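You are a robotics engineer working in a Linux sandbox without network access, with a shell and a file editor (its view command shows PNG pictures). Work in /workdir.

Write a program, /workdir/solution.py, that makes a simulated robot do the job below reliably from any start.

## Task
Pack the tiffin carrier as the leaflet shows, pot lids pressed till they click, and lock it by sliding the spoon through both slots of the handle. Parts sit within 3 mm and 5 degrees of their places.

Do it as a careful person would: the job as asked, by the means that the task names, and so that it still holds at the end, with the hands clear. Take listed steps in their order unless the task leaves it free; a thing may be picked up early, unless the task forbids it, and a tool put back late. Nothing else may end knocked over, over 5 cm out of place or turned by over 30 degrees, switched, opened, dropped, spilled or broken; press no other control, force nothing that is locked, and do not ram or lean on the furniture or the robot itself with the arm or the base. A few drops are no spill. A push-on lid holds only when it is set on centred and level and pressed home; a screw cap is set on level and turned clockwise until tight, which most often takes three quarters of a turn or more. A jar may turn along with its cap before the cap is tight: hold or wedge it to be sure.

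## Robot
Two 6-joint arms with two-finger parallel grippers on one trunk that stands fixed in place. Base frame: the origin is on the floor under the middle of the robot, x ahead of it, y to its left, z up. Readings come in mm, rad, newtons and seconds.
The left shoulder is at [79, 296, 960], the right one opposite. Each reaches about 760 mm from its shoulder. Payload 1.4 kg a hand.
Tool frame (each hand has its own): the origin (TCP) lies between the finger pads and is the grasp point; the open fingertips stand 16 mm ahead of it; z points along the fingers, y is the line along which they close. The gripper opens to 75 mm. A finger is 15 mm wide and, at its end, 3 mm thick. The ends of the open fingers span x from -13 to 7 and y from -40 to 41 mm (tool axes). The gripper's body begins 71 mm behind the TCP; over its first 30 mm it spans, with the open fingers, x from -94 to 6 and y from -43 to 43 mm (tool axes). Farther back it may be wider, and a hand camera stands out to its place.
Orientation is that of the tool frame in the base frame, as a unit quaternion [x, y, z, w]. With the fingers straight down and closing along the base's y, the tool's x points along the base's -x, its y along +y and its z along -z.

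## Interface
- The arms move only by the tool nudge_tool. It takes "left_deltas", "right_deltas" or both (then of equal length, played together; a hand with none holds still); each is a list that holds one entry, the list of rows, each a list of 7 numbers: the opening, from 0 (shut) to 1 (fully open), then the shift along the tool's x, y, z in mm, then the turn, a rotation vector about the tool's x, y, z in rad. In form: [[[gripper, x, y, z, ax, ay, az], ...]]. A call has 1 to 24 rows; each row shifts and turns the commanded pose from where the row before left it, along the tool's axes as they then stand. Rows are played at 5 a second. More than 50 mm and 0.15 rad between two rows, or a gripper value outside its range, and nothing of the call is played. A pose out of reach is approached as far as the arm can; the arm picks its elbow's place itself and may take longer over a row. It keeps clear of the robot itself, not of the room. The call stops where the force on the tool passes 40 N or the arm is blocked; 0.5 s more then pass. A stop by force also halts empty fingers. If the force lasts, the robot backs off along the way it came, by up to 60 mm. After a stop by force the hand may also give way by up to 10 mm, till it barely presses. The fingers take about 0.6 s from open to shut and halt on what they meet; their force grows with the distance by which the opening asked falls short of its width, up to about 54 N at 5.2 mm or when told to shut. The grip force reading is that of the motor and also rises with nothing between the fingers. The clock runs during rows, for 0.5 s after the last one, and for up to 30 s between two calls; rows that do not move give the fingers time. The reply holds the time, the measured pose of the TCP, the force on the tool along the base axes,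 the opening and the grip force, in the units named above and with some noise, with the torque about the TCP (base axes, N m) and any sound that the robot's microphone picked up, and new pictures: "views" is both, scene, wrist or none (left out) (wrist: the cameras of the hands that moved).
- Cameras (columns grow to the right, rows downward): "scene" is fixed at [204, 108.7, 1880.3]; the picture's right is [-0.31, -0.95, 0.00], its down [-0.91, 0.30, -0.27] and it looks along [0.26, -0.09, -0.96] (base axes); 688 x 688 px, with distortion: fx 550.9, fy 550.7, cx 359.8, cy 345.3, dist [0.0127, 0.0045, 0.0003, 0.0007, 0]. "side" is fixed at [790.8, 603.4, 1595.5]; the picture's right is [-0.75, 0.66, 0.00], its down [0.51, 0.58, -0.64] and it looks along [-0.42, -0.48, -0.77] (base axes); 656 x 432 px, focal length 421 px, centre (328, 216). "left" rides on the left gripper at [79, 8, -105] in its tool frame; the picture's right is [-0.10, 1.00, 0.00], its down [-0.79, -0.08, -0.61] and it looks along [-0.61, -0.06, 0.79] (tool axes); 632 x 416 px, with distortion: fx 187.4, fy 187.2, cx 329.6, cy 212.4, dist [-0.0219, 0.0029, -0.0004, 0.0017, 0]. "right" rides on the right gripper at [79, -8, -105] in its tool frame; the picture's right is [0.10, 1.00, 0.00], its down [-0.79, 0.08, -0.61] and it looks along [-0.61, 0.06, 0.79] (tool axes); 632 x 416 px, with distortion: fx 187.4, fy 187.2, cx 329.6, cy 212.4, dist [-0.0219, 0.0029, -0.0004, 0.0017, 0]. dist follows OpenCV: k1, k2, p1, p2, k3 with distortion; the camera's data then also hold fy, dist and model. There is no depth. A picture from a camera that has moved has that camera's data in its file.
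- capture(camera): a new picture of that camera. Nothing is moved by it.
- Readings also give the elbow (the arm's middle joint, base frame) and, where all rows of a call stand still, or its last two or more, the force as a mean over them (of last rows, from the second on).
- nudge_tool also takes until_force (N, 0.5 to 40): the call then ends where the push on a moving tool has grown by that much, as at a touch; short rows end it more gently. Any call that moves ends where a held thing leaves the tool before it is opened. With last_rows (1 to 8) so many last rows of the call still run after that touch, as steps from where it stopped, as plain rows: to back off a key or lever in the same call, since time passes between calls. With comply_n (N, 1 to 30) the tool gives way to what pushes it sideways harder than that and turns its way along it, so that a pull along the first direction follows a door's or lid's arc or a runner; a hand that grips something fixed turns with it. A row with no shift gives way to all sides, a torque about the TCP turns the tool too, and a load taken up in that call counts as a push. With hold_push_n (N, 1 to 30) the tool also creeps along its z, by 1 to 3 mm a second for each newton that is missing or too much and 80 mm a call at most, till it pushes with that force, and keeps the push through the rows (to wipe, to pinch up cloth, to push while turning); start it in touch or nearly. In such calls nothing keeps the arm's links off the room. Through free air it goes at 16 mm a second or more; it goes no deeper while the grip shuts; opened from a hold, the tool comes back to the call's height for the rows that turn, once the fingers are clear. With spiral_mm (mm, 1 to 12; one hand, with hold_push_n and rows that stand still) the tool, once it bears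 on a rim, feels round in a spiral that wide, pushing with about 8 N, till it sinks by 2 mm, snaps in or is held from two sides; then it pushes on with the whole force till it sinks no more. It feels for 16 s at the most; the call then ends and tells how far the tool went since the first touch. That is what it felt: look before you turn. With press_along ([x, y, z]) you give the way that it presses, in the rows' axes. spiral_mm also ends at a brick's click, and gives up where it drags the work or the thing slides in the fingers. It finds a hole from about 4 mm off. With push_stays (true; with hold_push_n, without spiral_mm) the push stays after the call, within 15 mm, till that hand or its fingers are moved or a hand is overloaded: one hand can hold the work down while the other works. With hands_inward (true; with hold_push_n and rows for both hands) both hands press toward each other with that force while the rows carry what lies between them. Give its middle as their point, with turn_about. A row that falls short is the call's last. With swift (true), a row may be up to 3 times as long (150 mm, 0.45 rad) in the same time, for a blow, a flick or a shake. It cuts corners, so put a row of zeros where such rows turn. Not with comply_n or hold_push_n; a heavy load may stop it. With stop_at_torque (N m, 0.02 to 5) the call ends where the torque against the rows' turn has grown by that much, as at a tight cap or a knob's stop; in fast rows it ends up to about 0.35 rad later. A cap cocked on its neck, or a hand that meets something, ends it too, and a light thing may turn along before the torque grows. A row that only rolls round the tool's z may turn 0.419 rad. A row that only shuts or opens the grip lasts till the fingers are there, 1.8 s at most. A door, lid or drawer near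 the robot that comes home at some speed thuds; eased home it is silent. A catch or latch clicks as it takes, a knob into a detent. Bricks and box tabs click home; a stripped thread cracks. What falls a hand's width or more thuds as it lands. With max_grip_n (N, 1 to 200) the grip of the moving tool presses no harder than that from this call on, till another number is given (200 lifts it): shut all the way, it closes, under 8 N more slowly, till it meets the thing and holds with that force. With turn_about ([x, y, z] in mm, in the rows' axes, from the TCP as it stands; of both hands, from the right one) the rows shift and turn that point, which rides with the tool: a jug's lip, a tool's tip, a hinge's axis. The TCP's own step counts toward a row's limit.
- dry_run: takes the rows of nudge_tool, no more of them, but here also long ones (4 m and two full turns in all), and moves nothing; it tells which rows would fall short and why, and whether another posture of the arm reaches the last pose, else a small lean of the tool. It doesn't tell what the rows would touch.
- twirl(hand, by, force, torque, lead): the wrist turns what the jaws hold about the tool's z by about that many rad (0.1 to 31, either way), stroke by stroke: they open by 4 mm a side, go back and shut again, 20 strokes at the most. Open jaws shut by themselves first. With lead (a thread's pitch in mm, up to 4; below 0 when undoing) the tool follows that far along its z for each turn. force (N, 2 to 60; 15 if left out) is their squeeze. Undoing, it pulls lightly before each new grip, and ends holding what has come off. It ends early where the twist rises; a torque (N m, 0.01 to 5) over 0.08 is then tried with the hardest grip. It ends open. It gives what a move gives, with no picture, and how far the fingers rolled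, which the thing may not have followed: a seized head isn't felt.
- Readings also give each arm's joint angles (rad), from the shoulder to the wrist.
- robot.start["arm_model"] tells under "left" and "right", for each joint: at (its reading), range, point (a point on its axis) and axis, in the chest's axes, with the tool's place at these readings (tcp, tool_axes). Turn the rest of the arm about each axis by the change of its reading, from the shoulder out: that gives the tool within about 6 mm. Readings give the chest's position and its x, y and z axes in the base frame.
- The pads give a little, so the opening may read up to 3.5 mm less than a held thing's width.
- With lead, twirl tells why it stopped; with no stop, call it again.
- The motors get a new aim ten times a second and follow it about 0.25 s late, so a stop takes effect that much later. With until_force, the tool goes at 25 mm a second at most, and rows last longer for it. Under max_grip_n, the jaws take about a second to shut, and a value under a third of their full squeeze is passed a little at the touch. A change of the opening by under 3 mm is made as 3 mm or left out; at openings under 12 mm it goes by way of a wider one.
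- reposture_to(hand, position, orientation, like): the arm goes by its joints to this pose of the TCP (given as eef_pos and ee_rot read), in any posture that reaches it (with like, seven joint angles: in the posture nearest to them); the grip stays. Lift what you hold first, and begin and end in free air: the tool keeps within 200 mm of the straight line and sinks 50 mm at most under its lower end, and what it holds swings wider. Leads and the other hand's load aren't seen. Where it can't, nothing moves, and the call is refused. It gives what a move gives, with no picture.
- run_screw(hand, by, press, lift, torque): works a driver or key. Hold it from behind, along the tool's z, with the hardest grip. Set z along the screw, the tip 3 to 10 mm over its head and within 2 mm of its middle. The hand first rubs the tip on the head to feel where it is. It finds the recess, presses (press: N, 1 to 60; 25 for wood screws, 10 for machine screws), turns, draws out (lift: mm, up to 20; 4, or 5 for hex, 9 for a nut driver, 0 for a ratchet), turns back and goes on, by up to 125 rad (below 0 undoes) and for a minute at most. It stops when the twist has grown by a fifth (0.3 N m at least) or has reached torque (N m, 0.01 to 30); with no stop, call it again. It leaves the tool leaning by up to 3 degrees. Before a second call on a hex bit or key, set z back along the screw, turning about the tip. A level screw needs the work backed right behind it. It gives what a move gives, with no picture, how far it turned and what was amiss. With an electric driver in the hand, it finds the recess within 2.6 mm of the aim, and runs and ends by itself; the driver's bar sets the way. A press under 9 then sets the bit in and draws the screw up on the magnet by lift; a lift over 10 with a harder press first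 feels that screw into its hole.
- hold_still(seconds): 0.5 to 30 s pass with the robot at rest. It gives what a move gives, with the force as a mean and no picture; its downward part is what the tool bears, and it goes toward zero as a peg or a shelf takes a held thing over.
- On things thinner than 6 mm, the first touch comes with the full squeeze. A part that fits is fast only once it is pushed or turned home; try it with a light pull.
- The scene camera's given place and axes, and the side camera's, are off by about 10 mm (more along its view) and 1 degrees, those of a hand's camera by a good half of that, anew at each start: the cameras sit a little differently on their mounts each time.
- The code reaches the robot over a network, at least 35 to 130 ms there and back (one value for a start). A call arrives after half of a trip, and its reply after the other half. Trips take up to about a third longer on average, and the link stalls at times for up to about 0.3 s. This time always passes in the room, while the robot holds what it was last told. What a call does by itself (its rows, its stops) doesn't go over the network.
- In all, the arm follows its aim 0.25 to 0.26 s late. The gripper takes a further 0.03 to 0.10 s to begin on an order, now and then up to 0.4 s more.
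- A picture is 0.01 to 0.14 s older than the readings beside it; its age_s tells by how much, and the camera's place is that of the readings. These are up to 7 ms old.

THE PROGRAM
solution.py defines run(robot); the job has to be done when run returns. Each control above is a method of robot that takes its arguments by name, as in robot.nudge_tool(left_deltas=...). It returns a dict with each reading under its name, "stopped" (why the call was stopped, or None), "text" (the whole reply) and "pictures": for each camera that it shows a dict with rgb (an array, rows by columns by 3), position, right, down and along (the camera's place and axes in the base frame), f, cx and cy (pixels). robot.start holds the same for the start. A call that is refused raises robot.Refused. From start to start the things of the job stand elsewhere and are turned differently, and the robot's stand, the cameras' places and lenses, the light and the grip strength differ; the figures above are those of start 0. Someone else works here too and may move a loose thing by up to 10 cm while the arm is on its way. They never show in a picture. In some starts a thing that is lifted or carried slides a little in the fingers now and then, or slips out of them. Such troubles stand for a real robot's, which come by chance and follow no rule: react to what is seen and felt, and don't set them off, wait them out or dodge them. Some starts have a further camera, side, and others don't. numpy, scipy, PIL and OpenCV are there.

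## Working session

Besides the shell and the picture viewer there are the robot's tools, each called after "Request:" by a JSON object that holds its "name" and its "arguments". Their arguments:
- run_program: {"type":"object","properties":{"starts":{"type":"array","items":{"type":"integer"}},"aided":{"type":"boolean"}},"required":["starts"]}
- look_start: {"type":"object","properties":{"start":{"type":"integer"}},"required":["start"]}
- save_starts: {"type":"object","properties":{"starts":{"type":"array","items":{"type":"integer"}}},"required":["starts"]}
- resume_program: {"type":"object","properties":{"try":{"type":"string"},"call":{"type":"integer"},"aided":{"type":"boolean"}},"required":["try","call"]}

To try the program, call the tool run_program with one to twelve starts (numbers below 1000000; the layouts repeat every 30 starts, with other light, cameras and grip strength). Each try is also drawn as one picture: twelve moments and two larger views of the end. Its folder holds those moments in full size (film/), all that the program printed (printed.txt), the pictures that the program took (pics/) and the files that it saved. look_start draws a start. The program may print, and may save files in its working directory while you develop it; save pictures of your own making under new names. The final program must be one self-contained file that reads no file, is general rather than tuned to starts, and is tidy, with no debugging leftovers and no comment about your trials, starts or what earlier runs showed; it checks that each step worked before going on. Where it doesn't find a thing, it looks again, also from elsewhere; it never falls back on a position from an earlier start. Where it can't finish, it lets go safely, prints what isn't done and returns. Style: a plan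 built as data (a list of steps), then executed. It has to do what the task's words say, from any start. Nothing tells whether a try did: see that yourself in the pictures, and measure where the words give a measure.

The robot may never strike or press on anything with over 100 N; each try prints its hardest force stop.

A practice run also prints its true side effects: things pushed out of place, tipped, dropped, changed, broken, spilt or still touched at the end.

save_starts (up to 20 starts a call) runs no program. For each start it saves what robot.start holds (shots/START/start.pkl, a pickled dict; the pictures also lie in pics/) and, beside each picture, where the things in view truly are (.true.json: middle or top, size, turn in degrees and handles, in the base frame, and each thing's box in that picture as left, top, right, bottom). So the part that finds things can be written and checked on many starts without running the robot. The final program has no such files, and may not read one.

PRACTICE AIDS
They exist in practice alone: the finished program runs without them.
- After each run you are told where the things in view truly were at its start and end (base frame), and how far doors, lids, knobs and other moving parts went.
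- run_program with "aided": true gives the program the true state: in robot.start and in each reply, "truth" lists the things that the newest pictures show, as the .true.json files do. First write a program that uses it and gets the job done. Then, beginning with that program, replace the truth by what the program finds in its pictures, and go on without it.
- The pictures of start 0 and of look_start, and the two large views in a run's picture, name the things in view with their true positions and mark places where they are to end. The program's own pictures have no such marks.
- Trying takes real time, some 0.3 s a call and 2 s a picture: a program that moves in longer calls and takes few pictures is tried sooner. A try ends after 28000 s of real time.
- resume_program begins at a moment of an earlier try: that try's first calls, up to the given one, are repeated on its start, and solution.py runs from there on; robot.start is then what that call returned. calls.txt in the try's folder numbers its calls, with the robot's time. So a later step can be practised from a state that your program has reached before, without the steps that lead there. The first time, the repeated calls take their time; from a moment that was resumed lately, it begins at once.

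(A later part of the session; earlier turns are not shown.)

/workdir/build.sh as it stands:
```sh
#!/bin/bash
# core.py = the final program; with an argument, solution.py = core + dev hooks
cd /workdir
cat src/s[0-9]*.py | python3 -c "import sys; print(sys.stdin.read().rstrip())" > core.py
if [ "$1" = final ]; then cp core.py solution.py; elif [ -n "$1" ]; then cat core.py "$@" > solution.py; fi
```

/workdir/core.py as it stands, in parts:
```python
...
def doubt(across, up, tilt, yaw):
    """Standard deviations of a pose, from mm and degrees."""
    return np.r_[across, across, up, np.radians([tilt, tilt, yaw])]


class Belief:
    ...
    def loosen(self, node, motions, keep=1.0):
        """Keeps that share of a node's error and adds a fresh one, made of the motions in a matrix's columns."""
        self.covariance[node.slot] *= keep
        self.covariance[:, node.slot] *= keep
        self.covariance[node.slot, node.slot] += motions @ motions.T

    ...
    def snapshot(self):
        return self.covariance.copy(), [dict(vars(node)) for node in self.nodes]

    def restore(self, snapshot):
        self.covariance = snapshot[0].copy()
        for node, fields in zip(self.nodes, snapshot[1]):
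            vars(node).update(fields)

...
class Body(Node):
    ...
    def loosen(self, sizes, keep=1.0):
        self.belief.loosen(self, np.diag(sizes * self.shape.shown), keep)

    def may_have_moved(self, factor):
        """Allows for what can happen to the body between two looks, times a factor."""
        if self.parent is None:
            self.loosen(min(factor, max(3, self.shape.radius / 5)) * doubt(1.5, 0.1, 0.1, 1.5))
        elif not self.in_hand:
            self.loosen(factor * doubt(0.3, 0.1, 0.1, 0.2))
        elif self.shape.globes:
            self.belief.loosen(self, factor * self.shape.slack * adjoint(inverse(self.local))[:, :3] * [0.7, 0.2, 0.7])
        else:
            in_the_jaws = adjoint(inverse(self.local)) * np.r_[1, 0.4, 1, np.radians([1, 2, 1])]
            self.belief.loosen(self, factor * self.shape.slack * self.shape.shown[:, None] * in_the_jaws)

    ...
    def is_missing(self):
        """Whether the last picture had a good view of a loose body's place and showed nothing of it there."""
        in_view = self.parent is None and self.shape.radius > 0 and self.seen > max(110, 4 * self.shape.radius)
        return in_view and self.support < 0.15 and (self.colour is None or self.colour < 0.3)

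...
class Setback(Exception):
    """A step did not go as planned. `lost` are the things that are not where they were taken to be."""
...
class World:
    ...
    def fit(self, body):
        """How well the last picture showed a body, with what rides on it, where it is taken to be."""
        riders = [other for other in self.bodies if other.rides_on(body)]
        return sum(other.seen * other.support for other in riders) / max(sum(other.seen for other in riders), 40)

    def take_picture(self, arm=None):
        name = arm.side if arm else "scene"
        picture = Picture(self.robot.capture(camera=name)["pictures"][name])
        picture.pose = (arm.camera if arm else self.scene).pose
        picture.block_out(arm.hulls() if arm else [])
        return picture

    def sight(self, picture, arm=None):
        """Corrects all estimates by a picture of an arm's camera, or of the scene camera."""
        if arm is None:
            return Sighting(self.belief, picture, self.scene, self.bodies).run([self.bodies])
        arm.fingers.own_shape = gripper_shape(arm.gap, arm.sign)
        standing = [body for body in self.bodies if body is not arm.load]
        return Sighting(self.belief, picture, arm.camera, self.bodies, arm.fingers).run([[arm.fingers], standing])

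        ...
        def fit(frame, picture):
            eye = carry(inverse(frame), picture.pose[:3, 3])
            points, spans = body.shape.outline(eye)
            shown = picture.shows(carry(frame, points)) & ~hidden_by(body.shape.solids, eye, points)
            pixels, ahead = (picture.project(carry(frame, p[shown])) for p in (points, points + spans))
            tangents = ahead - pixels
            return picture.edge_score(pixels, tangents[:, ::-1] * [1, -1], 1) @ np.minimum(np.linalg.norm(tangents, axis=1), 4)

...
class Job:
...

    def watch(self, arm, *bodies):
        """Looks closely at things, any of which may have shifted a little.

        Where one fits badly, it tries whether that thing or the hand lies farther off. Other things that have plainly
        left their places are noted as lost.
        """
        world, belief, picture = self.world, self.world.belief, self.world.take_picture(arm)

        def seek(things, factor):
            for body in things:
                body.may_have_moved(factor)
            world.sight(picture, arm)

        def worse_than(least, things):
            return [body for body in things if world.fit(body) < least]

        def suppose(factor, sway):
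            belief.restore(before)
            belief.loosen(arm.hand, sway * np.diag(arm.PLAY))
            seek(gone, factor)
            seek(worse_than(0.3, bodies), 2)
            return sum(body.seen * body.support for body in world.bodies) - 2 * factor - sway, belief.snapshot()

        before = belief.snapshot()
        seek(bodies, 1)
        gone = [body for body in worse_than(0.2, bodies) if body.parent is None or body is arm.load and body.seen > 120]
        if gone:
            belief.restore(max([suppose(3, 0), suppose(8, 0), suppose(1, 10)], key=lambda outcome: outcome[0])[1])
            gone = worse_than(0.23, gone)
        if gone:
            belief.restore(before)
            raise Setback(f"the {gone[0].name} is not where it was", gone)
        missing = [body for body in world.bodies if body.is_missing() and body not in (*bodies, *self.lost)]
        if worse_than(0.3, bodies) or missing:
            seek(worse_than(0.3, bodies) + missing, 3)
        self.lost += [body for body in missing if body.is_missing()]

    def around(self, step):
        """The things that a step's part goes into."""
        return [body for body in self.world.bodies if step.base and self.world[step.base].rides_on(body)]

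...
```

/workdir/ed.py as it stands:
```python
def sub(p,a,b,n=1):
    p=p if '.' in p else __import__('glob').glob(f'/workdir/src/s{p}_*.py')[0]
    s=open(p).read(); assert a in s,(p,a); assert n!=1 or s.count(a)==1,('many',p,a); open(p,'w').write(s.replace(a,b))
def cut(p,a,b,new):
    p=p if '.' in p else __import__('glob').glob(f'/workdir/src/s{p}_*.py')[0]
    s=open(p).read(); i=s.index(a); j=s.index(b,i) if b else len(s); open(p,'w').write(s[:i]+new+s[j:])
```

View /workdir/v/m0.png

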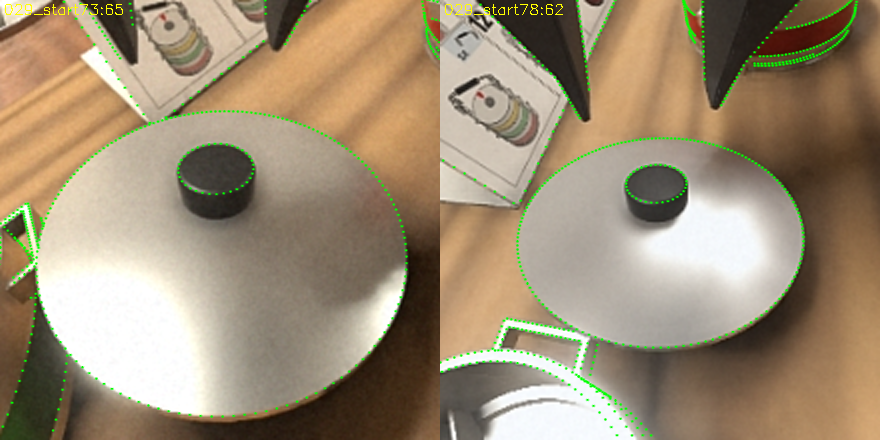

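```bash
cd /workdir; export OMP_NUM_THREADS=1; cat > t.py <<'E'
from ed import *
cut('9','    def watch(self, arm, *bodies):','    def around(self, step):','''    def watch(self, arm, *bodies):
        """Looks closely at things, any of which may have shifted a little.

        Where one fits badly, it tries whether that thing or the hand lies farther off. Other things that have plainly
        left their places are noted as lost.
        """
        world, belief, picture = self.world, self.world.belief, self.world.take_picture(arm)
        before, outcomes = belief.snapshot(), []

        def suppose(suspects, factor, sway=0):
            belief.restore(before)
            belief.loosen(arm.hand, sway * np.diag(arm.PLAY))
            for body in {*bodies, *suspects}:
                body.may_have_moved(factor if body in suspects else 1)
            world.sight(picture, arm)
            if factor + sway > 3:
                for body in suspects:
                    body.may_have_moved(2)
                world.sight(picture, arm)
            outcomes.append((sum(body.seen * body.support for body in world.bodies) - 4 * factor - 2 * sway, belief.snapshot()))
            belief.restore(max(outcomes, key=lambda outcome: outcome[0])[1])

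        def missing():
            return [body for body in world.bodies if body.is_missing() and body not in (*bodies, *self.lost)]

        def gone(least):
            return [body for body in bodies if body.parent is None and world.fit(body) < least
                    or body is arm.load and body.seen > 120 and body.support < least - 0.06]

        suppose([], 1)
        suspects = [body for body in bodies if world.fit(body) < 0.3] + missing()
        if suspects:
            suppose(suspects, 3)
        suspects = gone(0.24)
        if suspects:
            suppose(suspects, 8)
            suppose(suspects, 1, sway=10)
        suspects = gone(0.24 if outcomes[0][0] < max(outcome[0] for outcome in outcomes) else 0.2)
        if suspects:
            belief.restore(before)
            raise Setback(f"the {suspects[0].name} is not where it was", suspects)
        self.lost += missing()

''')
sub('5','doubt(1.5, 0.1, 0.1, 1.5))','doubt(1.5, 0.1, 0.1, 0.8))')
E
python3 t.py; ./build.sh; python3 wt.py 029_start68:94:load,frame,green_tin 029_start68:103:load,frame,green_tin 029_start65:101:yellow_tin 029_start73:68:green_tin 029_start82:134:load 029_start82:151:load 029_start82:153:load,frame 029_start82:155:load,frame
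```

```text
    sight ev 369 hand [0.3 -0.3 -0.3 0.0 -0.0 -0.0] | white laddoo 81 0.32 [-0 -0 -0 -0 -0 0] | frame 937 0.10 [4 3 -0 0 0 0] | green tin 1338 0.04 [-4 -3 0 -0 -0 0]
    sight ev 753 hand [0.3 -0.2 0.2 0.1 0.0 -0.1] | white laddoo 81 0.32 [-0 -0 -0 -0 0 0] | frame 963 0.18 [0 -0 -0 0 -0 -0] | green tin 1288 0.16 [-0 0 -0 -0 0 -0]
    sight ev 437 hand [0.2 -0.1 0.1 0.0 0.0 -0.0] | white laddoo 81 0.32 [-0 -0 -0 -0 0 0] | frame 935 0.12 [23 8 0 0 -1 -1] | green tin 1279 0.13 [-22 -9 0 -0 1 -1]
    sight ev 611 hand [0.2 -0.0 0.2 0.0 0.0 -0.0] | white laddoo 81 0.32 [-0 0 -0 -0 0 0] | frame 948 0.16 [22 10 0 0 -1 -0] | green tin 1294 0.19 [-21 -10 0 -0 1 -0]
    sight ev 1546 hand [9.8 -5.0 3.9 0.9 1.2 -0.5] | white laddoo 81 0.32 [-6 -5 -10 -1 1 -0] | frame 927 0.36 [0 -0 0 0 -0 -0] | green tin 1289 0.39 [-0 0 0 0 0 -0]
    sight ev 1532 hand [9.8 -5.1 3.9 0.9 1.2 -0.5] | white laddoo 81 0.32 [-6 -5 -10 -1 1 -0] | frame 910 0.36 [0 -0 0 0 -0 -0] | green tin 1289 0.39 [-0 0 0 0 0 -0]
029_start68 94 ok [] hand [9.8 -5.1 3.9 0.9 1.2 -0.5] | white laddoo 0.32 [-6 -5 -10 -1 1 -0] | frame 0.36 [0 -0 0 0 -0 -0] | green tin 0.39 [-0 0 0 0 0 -0]
    sight ev 483 hand [2.0 -1.2 0.1 0.2 0.2 -0.4] | white laddoo 87 0.25 [-1 -1 -2 -0 0 0] | frame 949 0.10 [5 3 -0 0 -0 0] | green tin 1337 0.04 [-5 -3 0 -0 0 0]
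    sight ev 291 hand [-0.0 -0.0 -0.0 -0.0 -0.0 -0.0] | white laddoo 87 0.26 [-0 0 -0 -0 -0 0] | frame 912 0.07 [0 -0 0 -0 0 0] | green tin 1350 0.06 [-0 0 0 0 -0 0]
    sight ev 426 hand [1.7 -0.9 0.4 0.2 0.1 -0.4] | white laddoo 87 0.24 [-1 -1 -2 -0 0 0] | frame 941 0.08 [-2 2 -0 0 0 0] | green tin 1339 0.04 [2 -2 -0 -0 -0 0]
    sight ev 484 hand [1.8 -0.9 0.5 0.2 0.1 -0.4] | white laddoo 87 0.26 [-1 -1 -2 -0 0 0] | frame 981 0.09 [-2 0 -1 -0 0 0] | green tin 1342 0.06 [2 -0 -1 0 -0 0]
    sight ev 1534 hand [12.8 -0.4 6.1 1.6 1.5 0.1] | white laddoo 87 0.25 [-7 0 -13 -1 2 -1] | frame 985 0.36 [2 6 0 0 -0 -1] | green tin 1300 0.39 [-2 -6 1 -0 0 -1]
    sight ev 1566 hand [12.8 -0.2 6.1 1.7 1.5 0.1] | white laddoo 87 0.26 [-7 0 -13 -1 2 -1] | frame 935 0.37 [2 6 0 0 -0 -1] | green tin 1305 0.40 [-2 -6 1 -0 0 -1]
029_start68 103 ok [] hand [12.8 -0.2 6.1 1.7 1.5 0.1] | white laddoo 0.26 [-7 0 -13 -1 2 -1] | frame 0.37 [2 6 0 0 -0 -1] | green tin 0.40 [-2 -6 1 -0 0 -1]
    sight ev 213 hand [0.5 -0.6 -0.4 0.2 0.1 0.1] | yellow tin 1448 0.04 [-0 0 0 -0 0 -0]
    sight ev 219 hand [0.5 -0.5 -0.4 0.2 0.1 0.1] | yellow tin 1441 0.05 [0 -1 0 -0 -0 0]
    sight ev 352 hand [0.6 -0.8 -0.3 0.2 0.1 0.1] | yellow tin 849 0.18 [-2 -2 0 0 0 -0]
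    sight ev 297 hand [0.6 -1.0 -0.3 0.2 0.1 0.1] | yellow tin 818 0.11 [-3 -2 1 0 0 0]
    sight ev 218 hand [-0.1 -1.6 -0.3 0.1 0.5 0.1] | yellow tin 1349 0.02 [0 -0 -0 0 -0 -0]
    sight ev 249 hand [-0.0 -1.6 -0.3 0.1 0.6 0.0] | yellow tin 1463 0.05 [0 -0 0 0 -0 -0]
029_start65 101 the yellow tin is not where it was [] hand [0.0 -0.0 0.0 0.0 0.0 -0.0] | yellow tin 0.43 [0 -0 0 0 0 0]
    sight ev 1436 hand [1.5 2.4 -1.1 -0.4 -0.0 -0.1] | green tin 1004 0.05 [-0 -0 -0 -0 -0 -0]
    sight ev 1437 hand [1.5 2.4 -1.2 -0.4 -0.0 -0.1] | green tin 940 0.05 [-0 0 -0 0 -0 0]
    sight ev 1743 hand [1.7 2.2 -1.0 -0.4 -0.0 -0.2] | green tin 1008 0.33 [-49 -15 1 0 -0 1]
    sight ev 1941 hand [1.7 2.5 -1.3 -0.4 -0.0 -0.2] | green tin 1026 0.48 [-54 -14 0 0 0 1]
    sight ev 1446 hand [1.9 3.3 -2.1 -0.5 0.1 -0.1] | green tin 1211 0.03 [0 -0 -0 0 0 -0]
    sight ev 1501 hand [1.9 3.3 -2.1 -0.5 0.0 -0.2] | green tin 964 0.06 [0 -0 -0 0 -0 -0]
029_start73 68 ok [] hand [1.7 2.5 -1.3 -0.4 -0.0 -0.2] | green tin 0.48 [-54 -14 0 0 0 1]
    sight ev 1084 hand [0.2 -0.0 0.2 -0.0 0.0 0.1] | spoon 135 0.19 [0 -0 -0 -0 0 -0]
    sight ev 1085 hand [0.2 -0.0 0.2 -0.0 0.0 0.1] | spoon 134 0.19 [0 -0 -0 -0 0 -0]
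029_start82 134 ok [] hand [0.2 -0.0 0.2 -0.0 0.0 0.1] | spoon 0.19 [0 -0 -0 -0 0 -0]
    sight ev 1095 hand [0.3 -0.0 -0.0 -0.0 0.0 0.1] | spoon 150 0.25 [-0 -0 -0 2 -0 0]
    sight ev 1116 hand [0.3 -0.0 -0.0 -0.0 0.0 0.1] | spoon 165 0.35 [-0 -0 6 7 -0 -0]
029_start82 151 ok [] hand [0.3 -0.0 -0.0 -0.0 0.0 0.1] | spoon 0.35 [-0 -0 6 7 -0 -0]
    sight ev 288 hand [0.1 -0.1 0.2 -0.0 0.0 0.0] | spoon 178 0.48 [0 1 5 4 -1 -0] | frame 99 0.25 [0 -0 0 -0 0 0]
    sight ev 296 hand [0.1 -0.1 0.1 -0.0 0.0 0.0] | spoon 178 0.48 [1 1 6 5 -1 -0] | frame 107 0.26 [1 0 -0 -0 0 0]
029_start82 153 ok [] hand [0.1 -0.1 0.2 -0.0 0.0 0.0] | spoon 0.48 [0 1 5 4 -1 -0] | frame 0.25 [0 -0 0 -0 0 0]
    sight ev 264 hand [0.3 -0.1 0.1 -0.0 0.1 0.1] | spoon 178 0.48 [0 1 0 0 0 -0] | frame 100 0.20 [-3 1 0 -0 -0 -3]
    sight ev 259 hand [0.3 -0.0 0.1 -0.1 0.1 0.1] | spoon 178 0.48 [0 1 0 1 0 -0] | frame 88 0.19 [-4 0 0 -0 -0 -3]
    sight ev 241 hand [0.3 -0.0 0.1 -0.1 0.1 0.1] | spoon 178 0.48 [-0 1 0 0 0 0] | frame 47 0.16 [1 0 -0 -0 0 -0]
    sight ev 256 hand [0.3 -0.0 0.2 -0.1 0.1 0.1] | spoon 178 0.49 [0 1 0 1 0 -0] | frame 56 0.17 [2 -0 -0 -0 0 -0]
    sight ev 305 hand [1.1 0.1 0.2 -0.1 0.1 -0.0] | spoon 178 0.48 [-0 -0 -0 1 0 0] | frame 74 0.30 [3 -1 0 0 0 3]
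    sight ev 300 hand [0.7 -0.0 0.3 -0.1 0.1 0.0] | spoon 178 0.49 [-0 1 -0 1 0 0] | frame 35 0.32 [3 -1 -0 -0 -0 3]
029_start82 155 ok [] hand [0.7 -0.0 0.3 -0.1 0.1 0.0] | spoon 0.49 [-0 1 -0 1 0 0] | frame 0.32 [3 -1 -0 -0 -0 3]
```

```bash
cd /workdir && ls && wc -l src/*.py
```

```text
a1.py
a2.py
build.sh
cal.json
cal.pkl
cal.py
cal2.py
cal3.py
calshapes.py
cams.pkl
cmp.py
core.py
crop.py
dev.py
e.py
e1.py
e2.py
e3.py
e4.py
e5.py
e6.py
e7.py
ed.py
explib.py
extra.py
fit0.py
fp.py
fs.py
fs2.py
fs3.py
g1.pkl
g1.py
geo.py
hooks.py
kin.py
lad.py
lad2.py
lad3.py
lad_looks.pkl
lad_prof.pkl
lagstat.py
lg.py
m1.py
m2.py
m3.py
mk.py
mont.py
off.py
ov.py
ov2.py
params.json
pics
reg.pkl
rt.py
runs
sc.py
sc2.py
sc3.py
sc4.py
shots
sl.py
solution.py
src
src_old1
src_old2
src_old3
src_old4
src_old5
src_old6
src_old7
start0
sv.py
sv2.py
t.py
t1.py
t2.py
t3.py
t4.py
thr.py
tilt.py
tl.py
tp.py
tr.py
ts.py
tsv.py
tt.py
tw.py
v
why.py
wt.py
x_dry.py
x_k.py
  283 src/s1_geometry.py
  228 src/s2_parts.py
  130 src/s3_pictures.py
   88 src/s4_arms.py
  269 src/s5_belief.py
   75 src/s6_search.py
  299 src/s7_world.py
  121 src/s8_planning.py
  496 src/s9_job.py
 1989 total
```

```bash
cd /workdir && cat src/s9*.py
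```

```text
# ---------------------------------------------------------------- how each part is handled

@dataclass
class Handling:
    """The tool's poses on a part to choose from, and the part's width between the pads.

    The fingers shut as far as `shut` or `force` lets them, and the part may then lie `unsure` mm off. They are `spare`
    wider than the part as they come and `release` wider as they leave. Where they don't fit in beside it, they let
    it go from one of the `drops`, each a height and its cost. It keeps a share `skid` of the pads' slant as it falls.
    It sits right if it leans by less than `lean` degrees.
    """
    grips: np.ndarray
    width: float
    shut: float = 0.0
    force: float = 200.0
    unsure: float = 0.6
    spare: float = 12.0
    release: float = 4.0
    drops: tuple = ((0, 0),)
    skid: float = 0.0
    lift: float = 55.0
    lean: float = 5.0


def grips(places, holds, rolls=(0,)):
    return np.array([place @ turn(X, roll) @ hold for place, hold, roll in product(places, holds, rolls)])


def both_ways(places):
    return [place @ way for place in places for way in HALF_TURNS]


ACROSS = turn(Z, 90)
TIN_RIMS = both_ways([way @ shift(0, 64, TIN_HEIGHT) for way in headings(10) if abs(way[1, 1]) < 0.9])
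TIN = Handling(grips(TIN_RIMS, [pinch(20, pitch) for pitch in range(10, 61, 10)]), 3, spare=20, release=12, lean=2.6)
LADDOO = Handling(grips([shift(z=17.3)], [nip(3.5, 13.5, pitch) for pitch in range(0, 51, 5)], range(-10, 11, 5)),
                  37, shut=34, force=3, unsure=1.6, release=3, drops=((14, 0), (17, 1), (20, 2.5), (23, 6), (27, 11)))
HANDLING = {
    "frame": Handling(grips(both_ways([shift(0, 69, STRAP_TOP - 11)]), [nip(-2, 3, pitch) for pitch in range(10, 61, 10)]),
                      2.8, spare=22, release=16, lift=12),
    "red tin": TIN, "green tin": TIN, "yellow tin": TIN, "orange laddoo": LADDOO, "white laddoo": LADDOO,
    "pot": Handling(grips([shift(z=35)], [pinch(10, pitch) for pitch in range(0, 56, 5)]),
                    40, shut=37, force=15, release=3, drops=((0, 0), (4, 2))),
    "pot lid": Handling(grips([shift(z=11)], [pinch(7, pitch) for pitch in range(0, 56, 5)]), 45.5, release=3),
    "divider": Handling(grips(both_ways([turn(Z, 45) @ shift(x, 0, 36) for x in range(24, 36, 2)]),
                              [pinch(16, pitch) for pitch in (20, 30, 40, 45, 50)]), 2.6, spare=20, release=10),
    "roll": Handling(grips([shift(0, y, 10.3) @ ACROSS for y in range(-18, 19, 9)],
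                           [nip(2.5, 13, pitch) for pitch in range(0, 51, 5)], range(-20, 21, 10)),
                     21, shut=18.6, spare=11, drops=((0, 0), (4, 1), (8, 2), (12, 5), (16, 8), (21, 13)), skid=0.8),
    "carrier lid": Handling(grips([shift(z=24)], [pinch(8, pitch) for pitch in range(10, 51, 5)]),
                            28.4, force=40, spare=16, release=10, lean=2.6),
    "handle": Handling(grips([shift(z=70.3) @ ACROSS], [nip(-2, 6, pitch) for pitch in range(0, 51, 10)], range(-75, 76, 15)),
                       17, release=10),
    "spoon": Handling(grips([shift(0, -88.2, 2.5) @ ACROSS], [nip(-2, 6, pitch) for pitch in range(20, 51, 5)]), 34, release=10),
}


# ---------------------------------------------------------------- the plan

@dataclass(eq=False)
class Step:
    """An action of the job on a part. Its place is given in the frame of its base, or in the world if it has none.

    The part comes by way of the `entry` offsets from that place, with a look at each. One that `clicks` is pressed home.
    """
    action: str
    name: str
    base: str = None
    place: np.ndarray = None
    entry: tuple = ()
    clicks: bool = False


def from_above(*heights):
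    return tuple((0, 0, height) for height in heights + (0,))


def between_the_straps(height, *lower):
    return ((-80, 0, height),) + from_above(height, *lower)


PLAN = [
    Step("draw_near", "frame", entry=from_above(12)),
    Step("pack", "red tin", "frame", shift(z=FRAME_FLOOR), between_the_straps(172, 150, 12)),
    Step("clear_away", "handle", entry=from_above(55, 12)),
    *[Step("pack", "pot", "red tin", pose(seat[:3, 3]), from_above(65, 22, 8)) for seat in SEATS[::-1]],
    *[Step("pack", "pot lid", "red tin", pose(seat[:3, 3] + 28 * Z), from_above(38, 22, 11), clicks=True) for seat in SEATS[::-1]],
    Step("lay_flat", "carrier lid", entry=from_above(55, 12)),
    Step("pack", "green tin", "frame", shift(z=FRAME_FLOOR + TIN_PITCH), between_the_straps(122, 100, 12)),
    Step("pack", "divider", "green tin", shift(z=TIN_FLOOR), from_above(65, 40, 12)),
    *[Step("pack", "orange laddoo", "green tin", shift(0, y, TIN_FLOOR), from_above(65, 35)) for y in (35, -35)],
    *[Step("pack", "white laddoo", "green tin", shift(x, 0, TIN_FLOOR), from_above(65, 35)) for x in (35, -35)],
    Step("pack", "yellow tin", "frame", shift(z=FRAME_FLOOR + 2 * TIN_PITCH), between_the_straps(72, 50, 12)),
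    *[Step("pack", "roll", "yellow tin", shift(x, 0, TIN_FLOOR), from_above(65, 28)) for x in (34, 0, -34)],
    Step("pack", "carrier lid", "yellow tin", shift(z=TIN_PITCH), between_the_straps(14)),
    Step("pack", "handle", "frame", shift(z=169.5), from_above(60, 45, 28)),
    Step("pack", "spoon", "frame", shift(0, -16.3, 181.6), tuple((0, -y, 0) for y in (200, 184, 174, 160, 100, 50, 36, 20, 0))),
]


# ---------------------------------------------------------------- the job

@dataclass
class Way:
    """Which arm takes which part from where with what grip. The turns are those that leave the part as it is."""
    cost: float
    arm: Arm
    part: Body
    origin: np.ndarray
    grip: np.ndarray
    put_turn: np.ndarray
    drop: float


class Job:
    """Carries out the steps of the plan."""

    ATTEMPTS = 5
    HOVER = 55.0
    GIVE = 8.0
    EASY = 10.0
    WORTH_A_MOVE = 6.0

    def __init__(self, robot):
        self.world = World(robot)
        self.frame = self.world["frame"]
        self.lost, self.packed, self.homes, self.frame_home = list(self.world.bodies), [], {}, None
        self.way, self.trail = None, []
        self.random = np.random.default_rng(0)

    # -------- choosing

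    def goal(self, step):
        """Where a step's part belongs. A base that is alike from both sides is taken as it faces the robot."""
        if step.base is None:
            return step.place
        base = self.world[step.base]
        return min(base.pose @ base.shape.turns, key=lambda frame: abs(yaw_of(frame))) @ step.place

    def candidates(self, step):
        """The parts that a step may use; one that lies amiss in the carrier comes first."""
        parts = [body for body in self.world.bodies if body.name == step.name and body not in self.packed]
        return [part for part in parts if part.parent is not None] or parts

    def choose(self, step, whim=0.0, reserve=0.0):
        """The easiest way to do a step that keeps a reserve to the arm's limits.

        With some whim, a way that is nearly as easy may be taken.
        """
        world, handling, parts, ways = self.world, HANDLING[step.name], self.candidates(step), []
        turns, goal = parts[0].shape.turns, self.goal(step)
        offsets = np.array(step.entry, float) @ goal[:3, :3].T
        offsets = np.concatenate([between(pose(b), pose(a), 35, 1)[:, :3, 3] for a, b in zip(offsets, offsets[1:])])
        for arm in world.arms:
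            picks = []
            for part in parts:
                tools = part.pose @ turns[:, None] @ handling.grips
                paths = [tools, drawn_back(tools, 25), drawn_back(tools, self.HOVER), moved(tools, handling.lift * Z)]
                picks.append(strain(arm, np.stack(paths, 2), handling.width + handling.spare, world.solids(), 4))
            for drop, drop_cost in handling.drops if np.isfinite(picks).any() else ():
                tools = goal @ turns[:, None] @ handling.grips
                low = moved(tools, (drop - 4 * step.clicks) * Z)
                paths = [low, drawn_back(low, 30)] + [moved(tools, np.maximum(offset, (-np.inf, -np.inf, drop))) for offset in offsets]
                puts = strain(arm, np.stack(paths, 2), handling.width + handling.release, world.solids(parts[0]), 2, reserve)
                puts += drop_cost + 0.8 * drop * np.abs(tools[..., 2, 1]) + whim * self.random.random(puts.shape[1])
                for part, pick in zip(parts, picks):
                    k = np.argmin(pick.min(0) + puts.min(0))
                    ways.append(Way(pick[:, k].min() + puts[:, k].min(), arm, part, part.pose @ turns[pick[:, k].argmin()],
                                    handling.grips[k], turns[puts[:, k].argmin()], drop))
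        way = min(ways, key=lambda way: way.cost, default=None)
        if way is None or not np.isfinite(way.cost):
            raise Setback(f"the {step.name} is out of reach")
        return way

    def rehearse(self, step, place, limit=np.inf):
        """By how much the later steps would be harder than easy if a step left its part at a place. Gives up at a limit."""
        world, packed = self.world, list(self.packed)
        before = [(body, body.parent, body.local) for body in world.bodies]
        spare_place, world[step.name].local, total = self.spare_place(), place, 0.0
        for later in PLAN[PLAN.index(step) + 1:]:
            if later.action == "clear_away":
                world[later.name].local = spare_place
            elif later.action == "pack" and total < limit:
                try:
                    way = self.choose(later, reserve=2)
                    part, cost = way.part, way.cost
                except Setback:
                    part, cost = self.candidates(later)[0], 100.0
                total += max(0.0, cost - self.EASY)
                part.parent = world[later.base]
                part.local = inverse(part.parent.pose) @ self.goal(later)
                self.packed.append(part)
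        for body, parent, local in before:
            body.parent, body.local = parent, local
        self.packed = packed
        return total

    def spare_place(self):
        """The place on the table that the first tin leaves free."""
        tin = self.world["red tin"]
        return pose(self.homes.get(tin, tin.pose)[:3, 3])

    # -------- moving and looking

    def travel(self, arm, goal):
        """Moves by a clear way: briskly where there is room, else in corrected steps after a look at the load."""
        corners, held = [], arm.load and arm.load.local
        for corner, clear in route(arm, goal, self.world.solids(arm.load)):
            if clear > (18 if arm.load else 12):
                corners.append(corner)
                continue
            if corners:
                arm.go(corners)
                corners = []
                self.watch(arm, *[arm.load] * bool(arm.load))
                if arm.load and max(apart(held, arm.load.local)) > 10:
                    raise Setback(f"the {arm.load.name} has slid in the fingers")
            if not arm.creep(corner, 3, leg=40 + 8 * max(clear, 0)):
                raise Setback(f"something is in the way of the {arm.side} hand")
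        if corners:
            arm.go(corners)

    def park(self, arm):
        if apart(arm.pose, arm.parking())[0] > 60:
            self.travel(arm, arm.parking())

    def watch(self, arm, *bodies):
        """Looks closely at things, any of which may have shifted a little.

        Where one fits badly, it tries whether that thing or the hand lies farther off. Other things that have plainly
        left their places are noted as lost.
        """
        world, belief, picture = self.world, self.world.belief, self.world.take_picture(arm)
        before, outcomes = belief.snapshot(), []

        def suppose(suspects, factor, sway=0):
            belief.restore(before)
            belief.loosen(arm.hand, sway * np.diag(arm.PLAY))
            for body in {*bodies, *suspects}:
                body.may_have_moved(factor if body in suspects else 1)
            world.sight(picture, arm)
            if factor + sway > 3:
                for body in suspects:
                    body.may_have_moved(2)
                world.sight(picture, arm)
            outcomes.append((sum(body.seen * body.support for body in world.bodies) - 4 * factor - 2 * sway, belief.snapshot()))
            belief.restore(max(outcomes, key=lambda outcome: outcome[0])[1])

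        def missing():
            return [body for body in world.bodies if body.is_missing() and body not in (*bodies, *self.lost)]

        def gone(least):
            return [body for body in bodies if body.parent is None and world.fit(body) < least
                    or body is arm.load and body.seen > 120 and body.support < least - 0.06]

        suppose([], 1)
        suspects = [body for body in bodies if world.fit(body) < 0.3] + missing()
        if suspects:
            suppose(suspects, 3)
        suspects = gone(0.24)
        if suspects:
            suppose(suspects, 8)
            suppose(suspects, 1, sway=10)
        suspects = gone(0.24 if outcomes[0][0] < max(outcome[0] for outcome in outcomes) else 0.2)
        if suspects:
            belief.restore(before)
            raise Setback(f"the {suspects[0].name} is not where it was", suspects)
        self.lost += missing()

    def around(self, step):
        """The things that a step's part goes into."""
        return [body for body in self.world.bodies if step.base and self.world[step.base].rides_on(body)]

    # -------- taking and putting

    def take(self, way, step):
        arm, part, handling = way.arm, way.part, HANDLING[step.name]
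        leans = tilt_of(way.origin) > 3
        part.settle(part.parent, way.origin, doubt(2, 2, 2, 2) if leans or part.parent else doubt(2, 0.3, 0.3, 2))
        self.travel(arm, drawn_back(part.pose @ way.grip, self.HOVER))
        arm.open_to(handling.width + handling.spare)
        self.watch(arm, part)
        if self.lost:
            raise Setback(f"the {self.lost[0].name} has been moved")
        self.trail = [drawn_back(part.pose @ way.grip, self.HOVER)]
        if apart(arm.pose, self.trail[0])[0] > 4:
            arm.creep(self.trail[0], 2.5)
            self.watch(arm, part)
        if not arm.creep(part.pose @ way.grip, 1.2, leg=30, give=self.GIVE):
            raise Setback(f"the fingers came down on the {part.name}", [part])
        arm.grip(handling.shut, handling.force)
        if not arm.holds(handling.width):
            raise Setback(f"the fingers missed the {part.name}", [part])
        if part.parent is None:
            self.homes[part], exits = part.pose, [handling.lift * Z]
        else:
            exits = np.array(step.entry[-2::-1]) @ self.goal(step)[:3, :3].T
        off_centre = (inverse(arm.pose) @ part.pose @ way.grip)[1, 3]
        part.settle(arm.hand, moved(part.pose, -off_centre * arm.pose[:3, 1]), doubt(handling.unsure, handling.unsure, 1, 1))
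        arm.load, arm.sounds, arm.passed, self.trail = part, [], [], []
        for target in [moved(arm.pose, offset) for offset in exits]:
            arm.creep(target, 6, leg=60)
        self.watch(arm, part)

    def holding_at(self, way, step, offset):
        """The tool's pose when it holds the part at an offset from its place.

        A push-on lid is aimed a little short, since the soft wrist yields forward when it bears on the rim.
        """
        if apart(way.part.local, inverse(way.grip))[1] > (5 if step.clicks else 12):
            raise Setback(f"the {step.name} has turned in the fingers")
        offset = np.maximum(offset, (-np.inf, -np.inf, way.drop))
        tool = self.goal(step) @ pose(offset) @ way.put_turn @ inverse(way.part.local)
        skid = HANDLING[step.name].skid * way.drop * np.clip(tool[2, 1], -0.17, 0.17) * tool[:3, 1]
        return moved(tool, (skid + 1.3 * step.clicks * tool[:3, 2]) * [-1, -1, 0])

    def advance(self, way, step, start, end):
        """Brings the held part from one offset to the next. Where it catches, it tries again a little aside."""
        arm, is_last = way.arm, not any(end)
        across = (X, Y) if start[1] == end[1] else (X, Z)
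        self.trail.append(arm.pose)
        for aside in [0 * X] + [size * axis for axis in across[::-1] for size in (1.5, -1.5)]:
            if aside.any():
                arm.creep(self.trail[-1], 3)
                self.watch(arm, way.part, *self.around(step))
                arm.creep(self.holding_at(way, step, start + aside), 1.0)
            if arm.creep(self.holding_at(way, step, end + aside), 1.5 if is_last and not way.drop else 1.0, give=self.GIVE):
                if not is_last:
                    return self.watch(arm, way.part, *self.around(step))
                if not step.clicks or arm.press_down():
                    return None
        raise Setback(f"the {step.name} does not go in")

    def release(self, way, base):
        arm, part, handling = way.arm, way.part, HANDLING[way.part.name]
        if base is None or way.drop:
            floor = shift(z=TABLE_HEIGHT) if base is None else base.pose @ shift(z=TIN_FLOOR)
            above = inverse(floor) @ part.pose
            part.settle(base, floor @ shift(*above[:2, 3]) @ turn(Z, yaw_of(above)), doubt(2, 0.3, 0.3, 2))
        else:
            part.settle(base, part.pose, doubt(1.5, 1.5, 1.5, 1.5))
        arm.load, self.trail = None, []
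        arm.open_to(max(handling.width, arm.gap + 1) + handling.release)
        arm.creep(drawn_back(arm.pose, 30), 6)

    def put(self, way, step):
        arm, part = way.arm, way.part
        self.travel(arm, self.holding_at(way, step, step.entry[0]))
        part.may_have_moved(2)
        self.watch(arm, part, *self.around(step))
        if arm.error(self.holding_at(way, step, step.entry[0])) > 2.5:
            arm.creep(self.holding_at(way, step, step.entry[0]), 2)
        for start, end in zip(step.entry, step.entry[1:]):
            self.advance(way, step, start, end)
        self.release(way, step.base and self.world[step.base])
        self.watch(arm, part, *self.around(step))

    def move(self, step, whim):
        """Takes a part to its place and leaves it there."""
        self.way = way = self.choose(step, whim)
        for arm in self.world.arms:
            if arm is not way.arm:
                self.park(arm)
        self.take(way, step)
        self.put(way, step)

    def misfit(self, part, step):
        """How many mm a part is off its place, and by how many degrees it leans and is turned."""
        misses = [to_vector(inverse(self.goal(step) @ way) @ part.pose) * part.shape.shown for way in part.shape.turns]
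        miss = min(misses, key=lambda miss: np.linalg.norm(miss[3:]))
        return np.linalg.norm(miss[:3] * [1, 1, 0.7]), np.degrees(np.hypot(*miss[3:5])), np.degrees(abs(miss[5]))

    # -------- the actions

    def is_vacant(self, place, body):
        """Whether a tin could stand at a place if the body were away."""
        disc = carry(place, np.r_[ring(70, 8, 36), ring(35, 8)])
        return all(solid.distance(disc).min() > 12 for solid in self.world.solids(body))

    def move_if_easier(self, step, places, whim):
        """Moves a part to the best of some places if the later steps are then clearly easier."""
        part = self.world[step.name]
        best, least = None, self.rehearse(step, part.pose) - self.WORTH_A_MOVE
        for place in places:
            if least > (0 if best is None else 3) and self.is_vacant(place, part):
                total = self.rehearse(step, place, least)
                best, least = (place, total) if total < least else (best, least)
        if best is not None:
            self.move(replace(step, place=best), whim)

    def draw_near(self, step, whim):
        """Brings the empty frame better within reach, by less than 5 cm from where it was found."""
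        home = min(self.frame_home @ HALF_TURNS, key=lambda frame: abs(yaw_of(frame)))
        shifts = [np.maximum(41 * turn(Z, angle)[:3, 0], (-35, -41, 0)) for angle in (180, 200, 160, 215, 145, 232, 250, 110)]
        self.move_if_easier(step, [moved(home, offset) @ turn(Z, -16) for offset in shifts], whim)

    def clear_away(self, step, whim):
        """Takes the handle from in front of the frame if it would hinder the hands there."""
        self.move_if_easier(step, [self.spare_place()], whim)

    def lay_flat(self, step, whim):
        """A lid that leans on a tin is laid down beside it, so that it doesn't fall when the tin is lifted."""
        lid = self.world[step.name]
        if tilt_of(lid.pose) > 5:
            downhill, below = unit(lid.pose[:3, 2] * [1, 1, 0]), pose((*lid.pose[:2, 3], TABLE_HEIGHT))
            places = [moved(below, far * turn(Z, angle)[:3, :3] @ downhill) for far in (35, 50) for angle in (0, 30, -30, 60, -60)]
            place = next((place for place in places if self.is_vacant(place, lid)), self.spare_place())
            self.move(replace(step, place=place), whim)

    def pack(self, step, whim):
        self.move(step, whim)
        distance, lean, twist = self.misfit(self.way.part, step)
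        if (distance > 4 or lean > HANDLING[step.name].lean or twist > 5) and not (self.way.drop or step.clicks):
            raise Setback(f"the {step.name} is {distance:.1f} mm and {max(lean, twist):.1f} degrees off its place")
        self.packed.append(self.way.part)

    # -------- after a setback

    def free_hand(self):
        """Takes the working hand back out the way it came, and puts back what it still holds."""
        way, trail, self.way, self.trail = self.way, self.trail, None, []
        if way is None:
            return
        arm, part, handling = way.arm, way.part, HANDLING[way.part.name]
        if arm.load and not arm.holds(handling.width):
            part.settle(None, shift(), np.zeros(6))
            arm.load = None
            self.lost.append(part)
        if not arm.load and arm.opening < handling.width:
            arm.open_to(handling.width + handling.release)
        for target in trail[::-1]:
            arm.creep(target, 3)
        if arm.load:
            self.way = way
            self.put_back(way)
            self.way = None

    def put_back(self, way):
        """Sets the held part down at its home: level if the arm can, else with the hand as it took it."""
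        arm, part, lift = way.arm, way.part, HANDLING[way.part.name].lift * Z
        tools = self.homes[part] @ part.shape.turns @ np.array([inverse(part.local), way.grip])[:, None]
        costs = strain(arm, np.stack([tools, moved(tools, lift)], 2), arm.gap + 8, self.world.solids(part), 4) + [[0], [3]]
        tool = tools.reshape(-1, 4, 4)[costs.argmin()]
        self.travel(arm, moved(tool, lift))
        arm.creep(tool, 2, leg=15, give=self.GIVE)
        self.release(replace(way, drop=0), None)
        self.lost.append(part)

    def find_lost(self):
        for arm in self.world.arms:
            self.park(arm)
        self.world.survey([body for body in self.world.bodies if body in self.lost and body.parent is None])
        self.lost = []
        if self.frame_home is None:
            self.frame_home = self.frame.pose

    def do(self, step):
        """Does one step, and begins it anew after a setback."""
        for attempt in range(self.ATTEMPTS):
            try:
                self.free_hand()
                if self.lost:
                    self.find_lost()
                getattr(self, step.action)(step, whim=2.0 * attempt)
                self.way = None
                return True
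            except Setback as setback:
                print(f"{step.name}: {setback}")
                self.lost += setback.lost
        return False

    def set_down(self):
        """Lowers what a hand could not put back till it rests on something, and lets go of it."""
        for arm in self.world.arms:
            if arm.load:
                arm.creep(moved(arm.pose, (TABLE_HEIGHT - arm.load.pose[2, 3]) * Z), 2, leg=15, give=self.GIVE)
                arm.load = None
                arm.open_to(arm.gap + 12)
                arm.creep(drawn_back(arm.pose, 30), 6)

    def finish(self):
        """Lets go of whatever is held and takes the hands away."""
        for action in self.free_hand, self.set_down, *[partial(self.park, arm) for arm in self.world.arms]:
            try:
                action()
            except Setback as setback:
                print(setback)


def run(robot):
    job, steps = Job(robot), list(PLAN)
    while steps and job.do(steps[0]):
        steps.pop(0)
    job.finish()
    left = [step.name for step in steps if step.action == "pack"]
    print("Not done: " + ", ".join(left) if left else "The carrier is packed and locked.")
```

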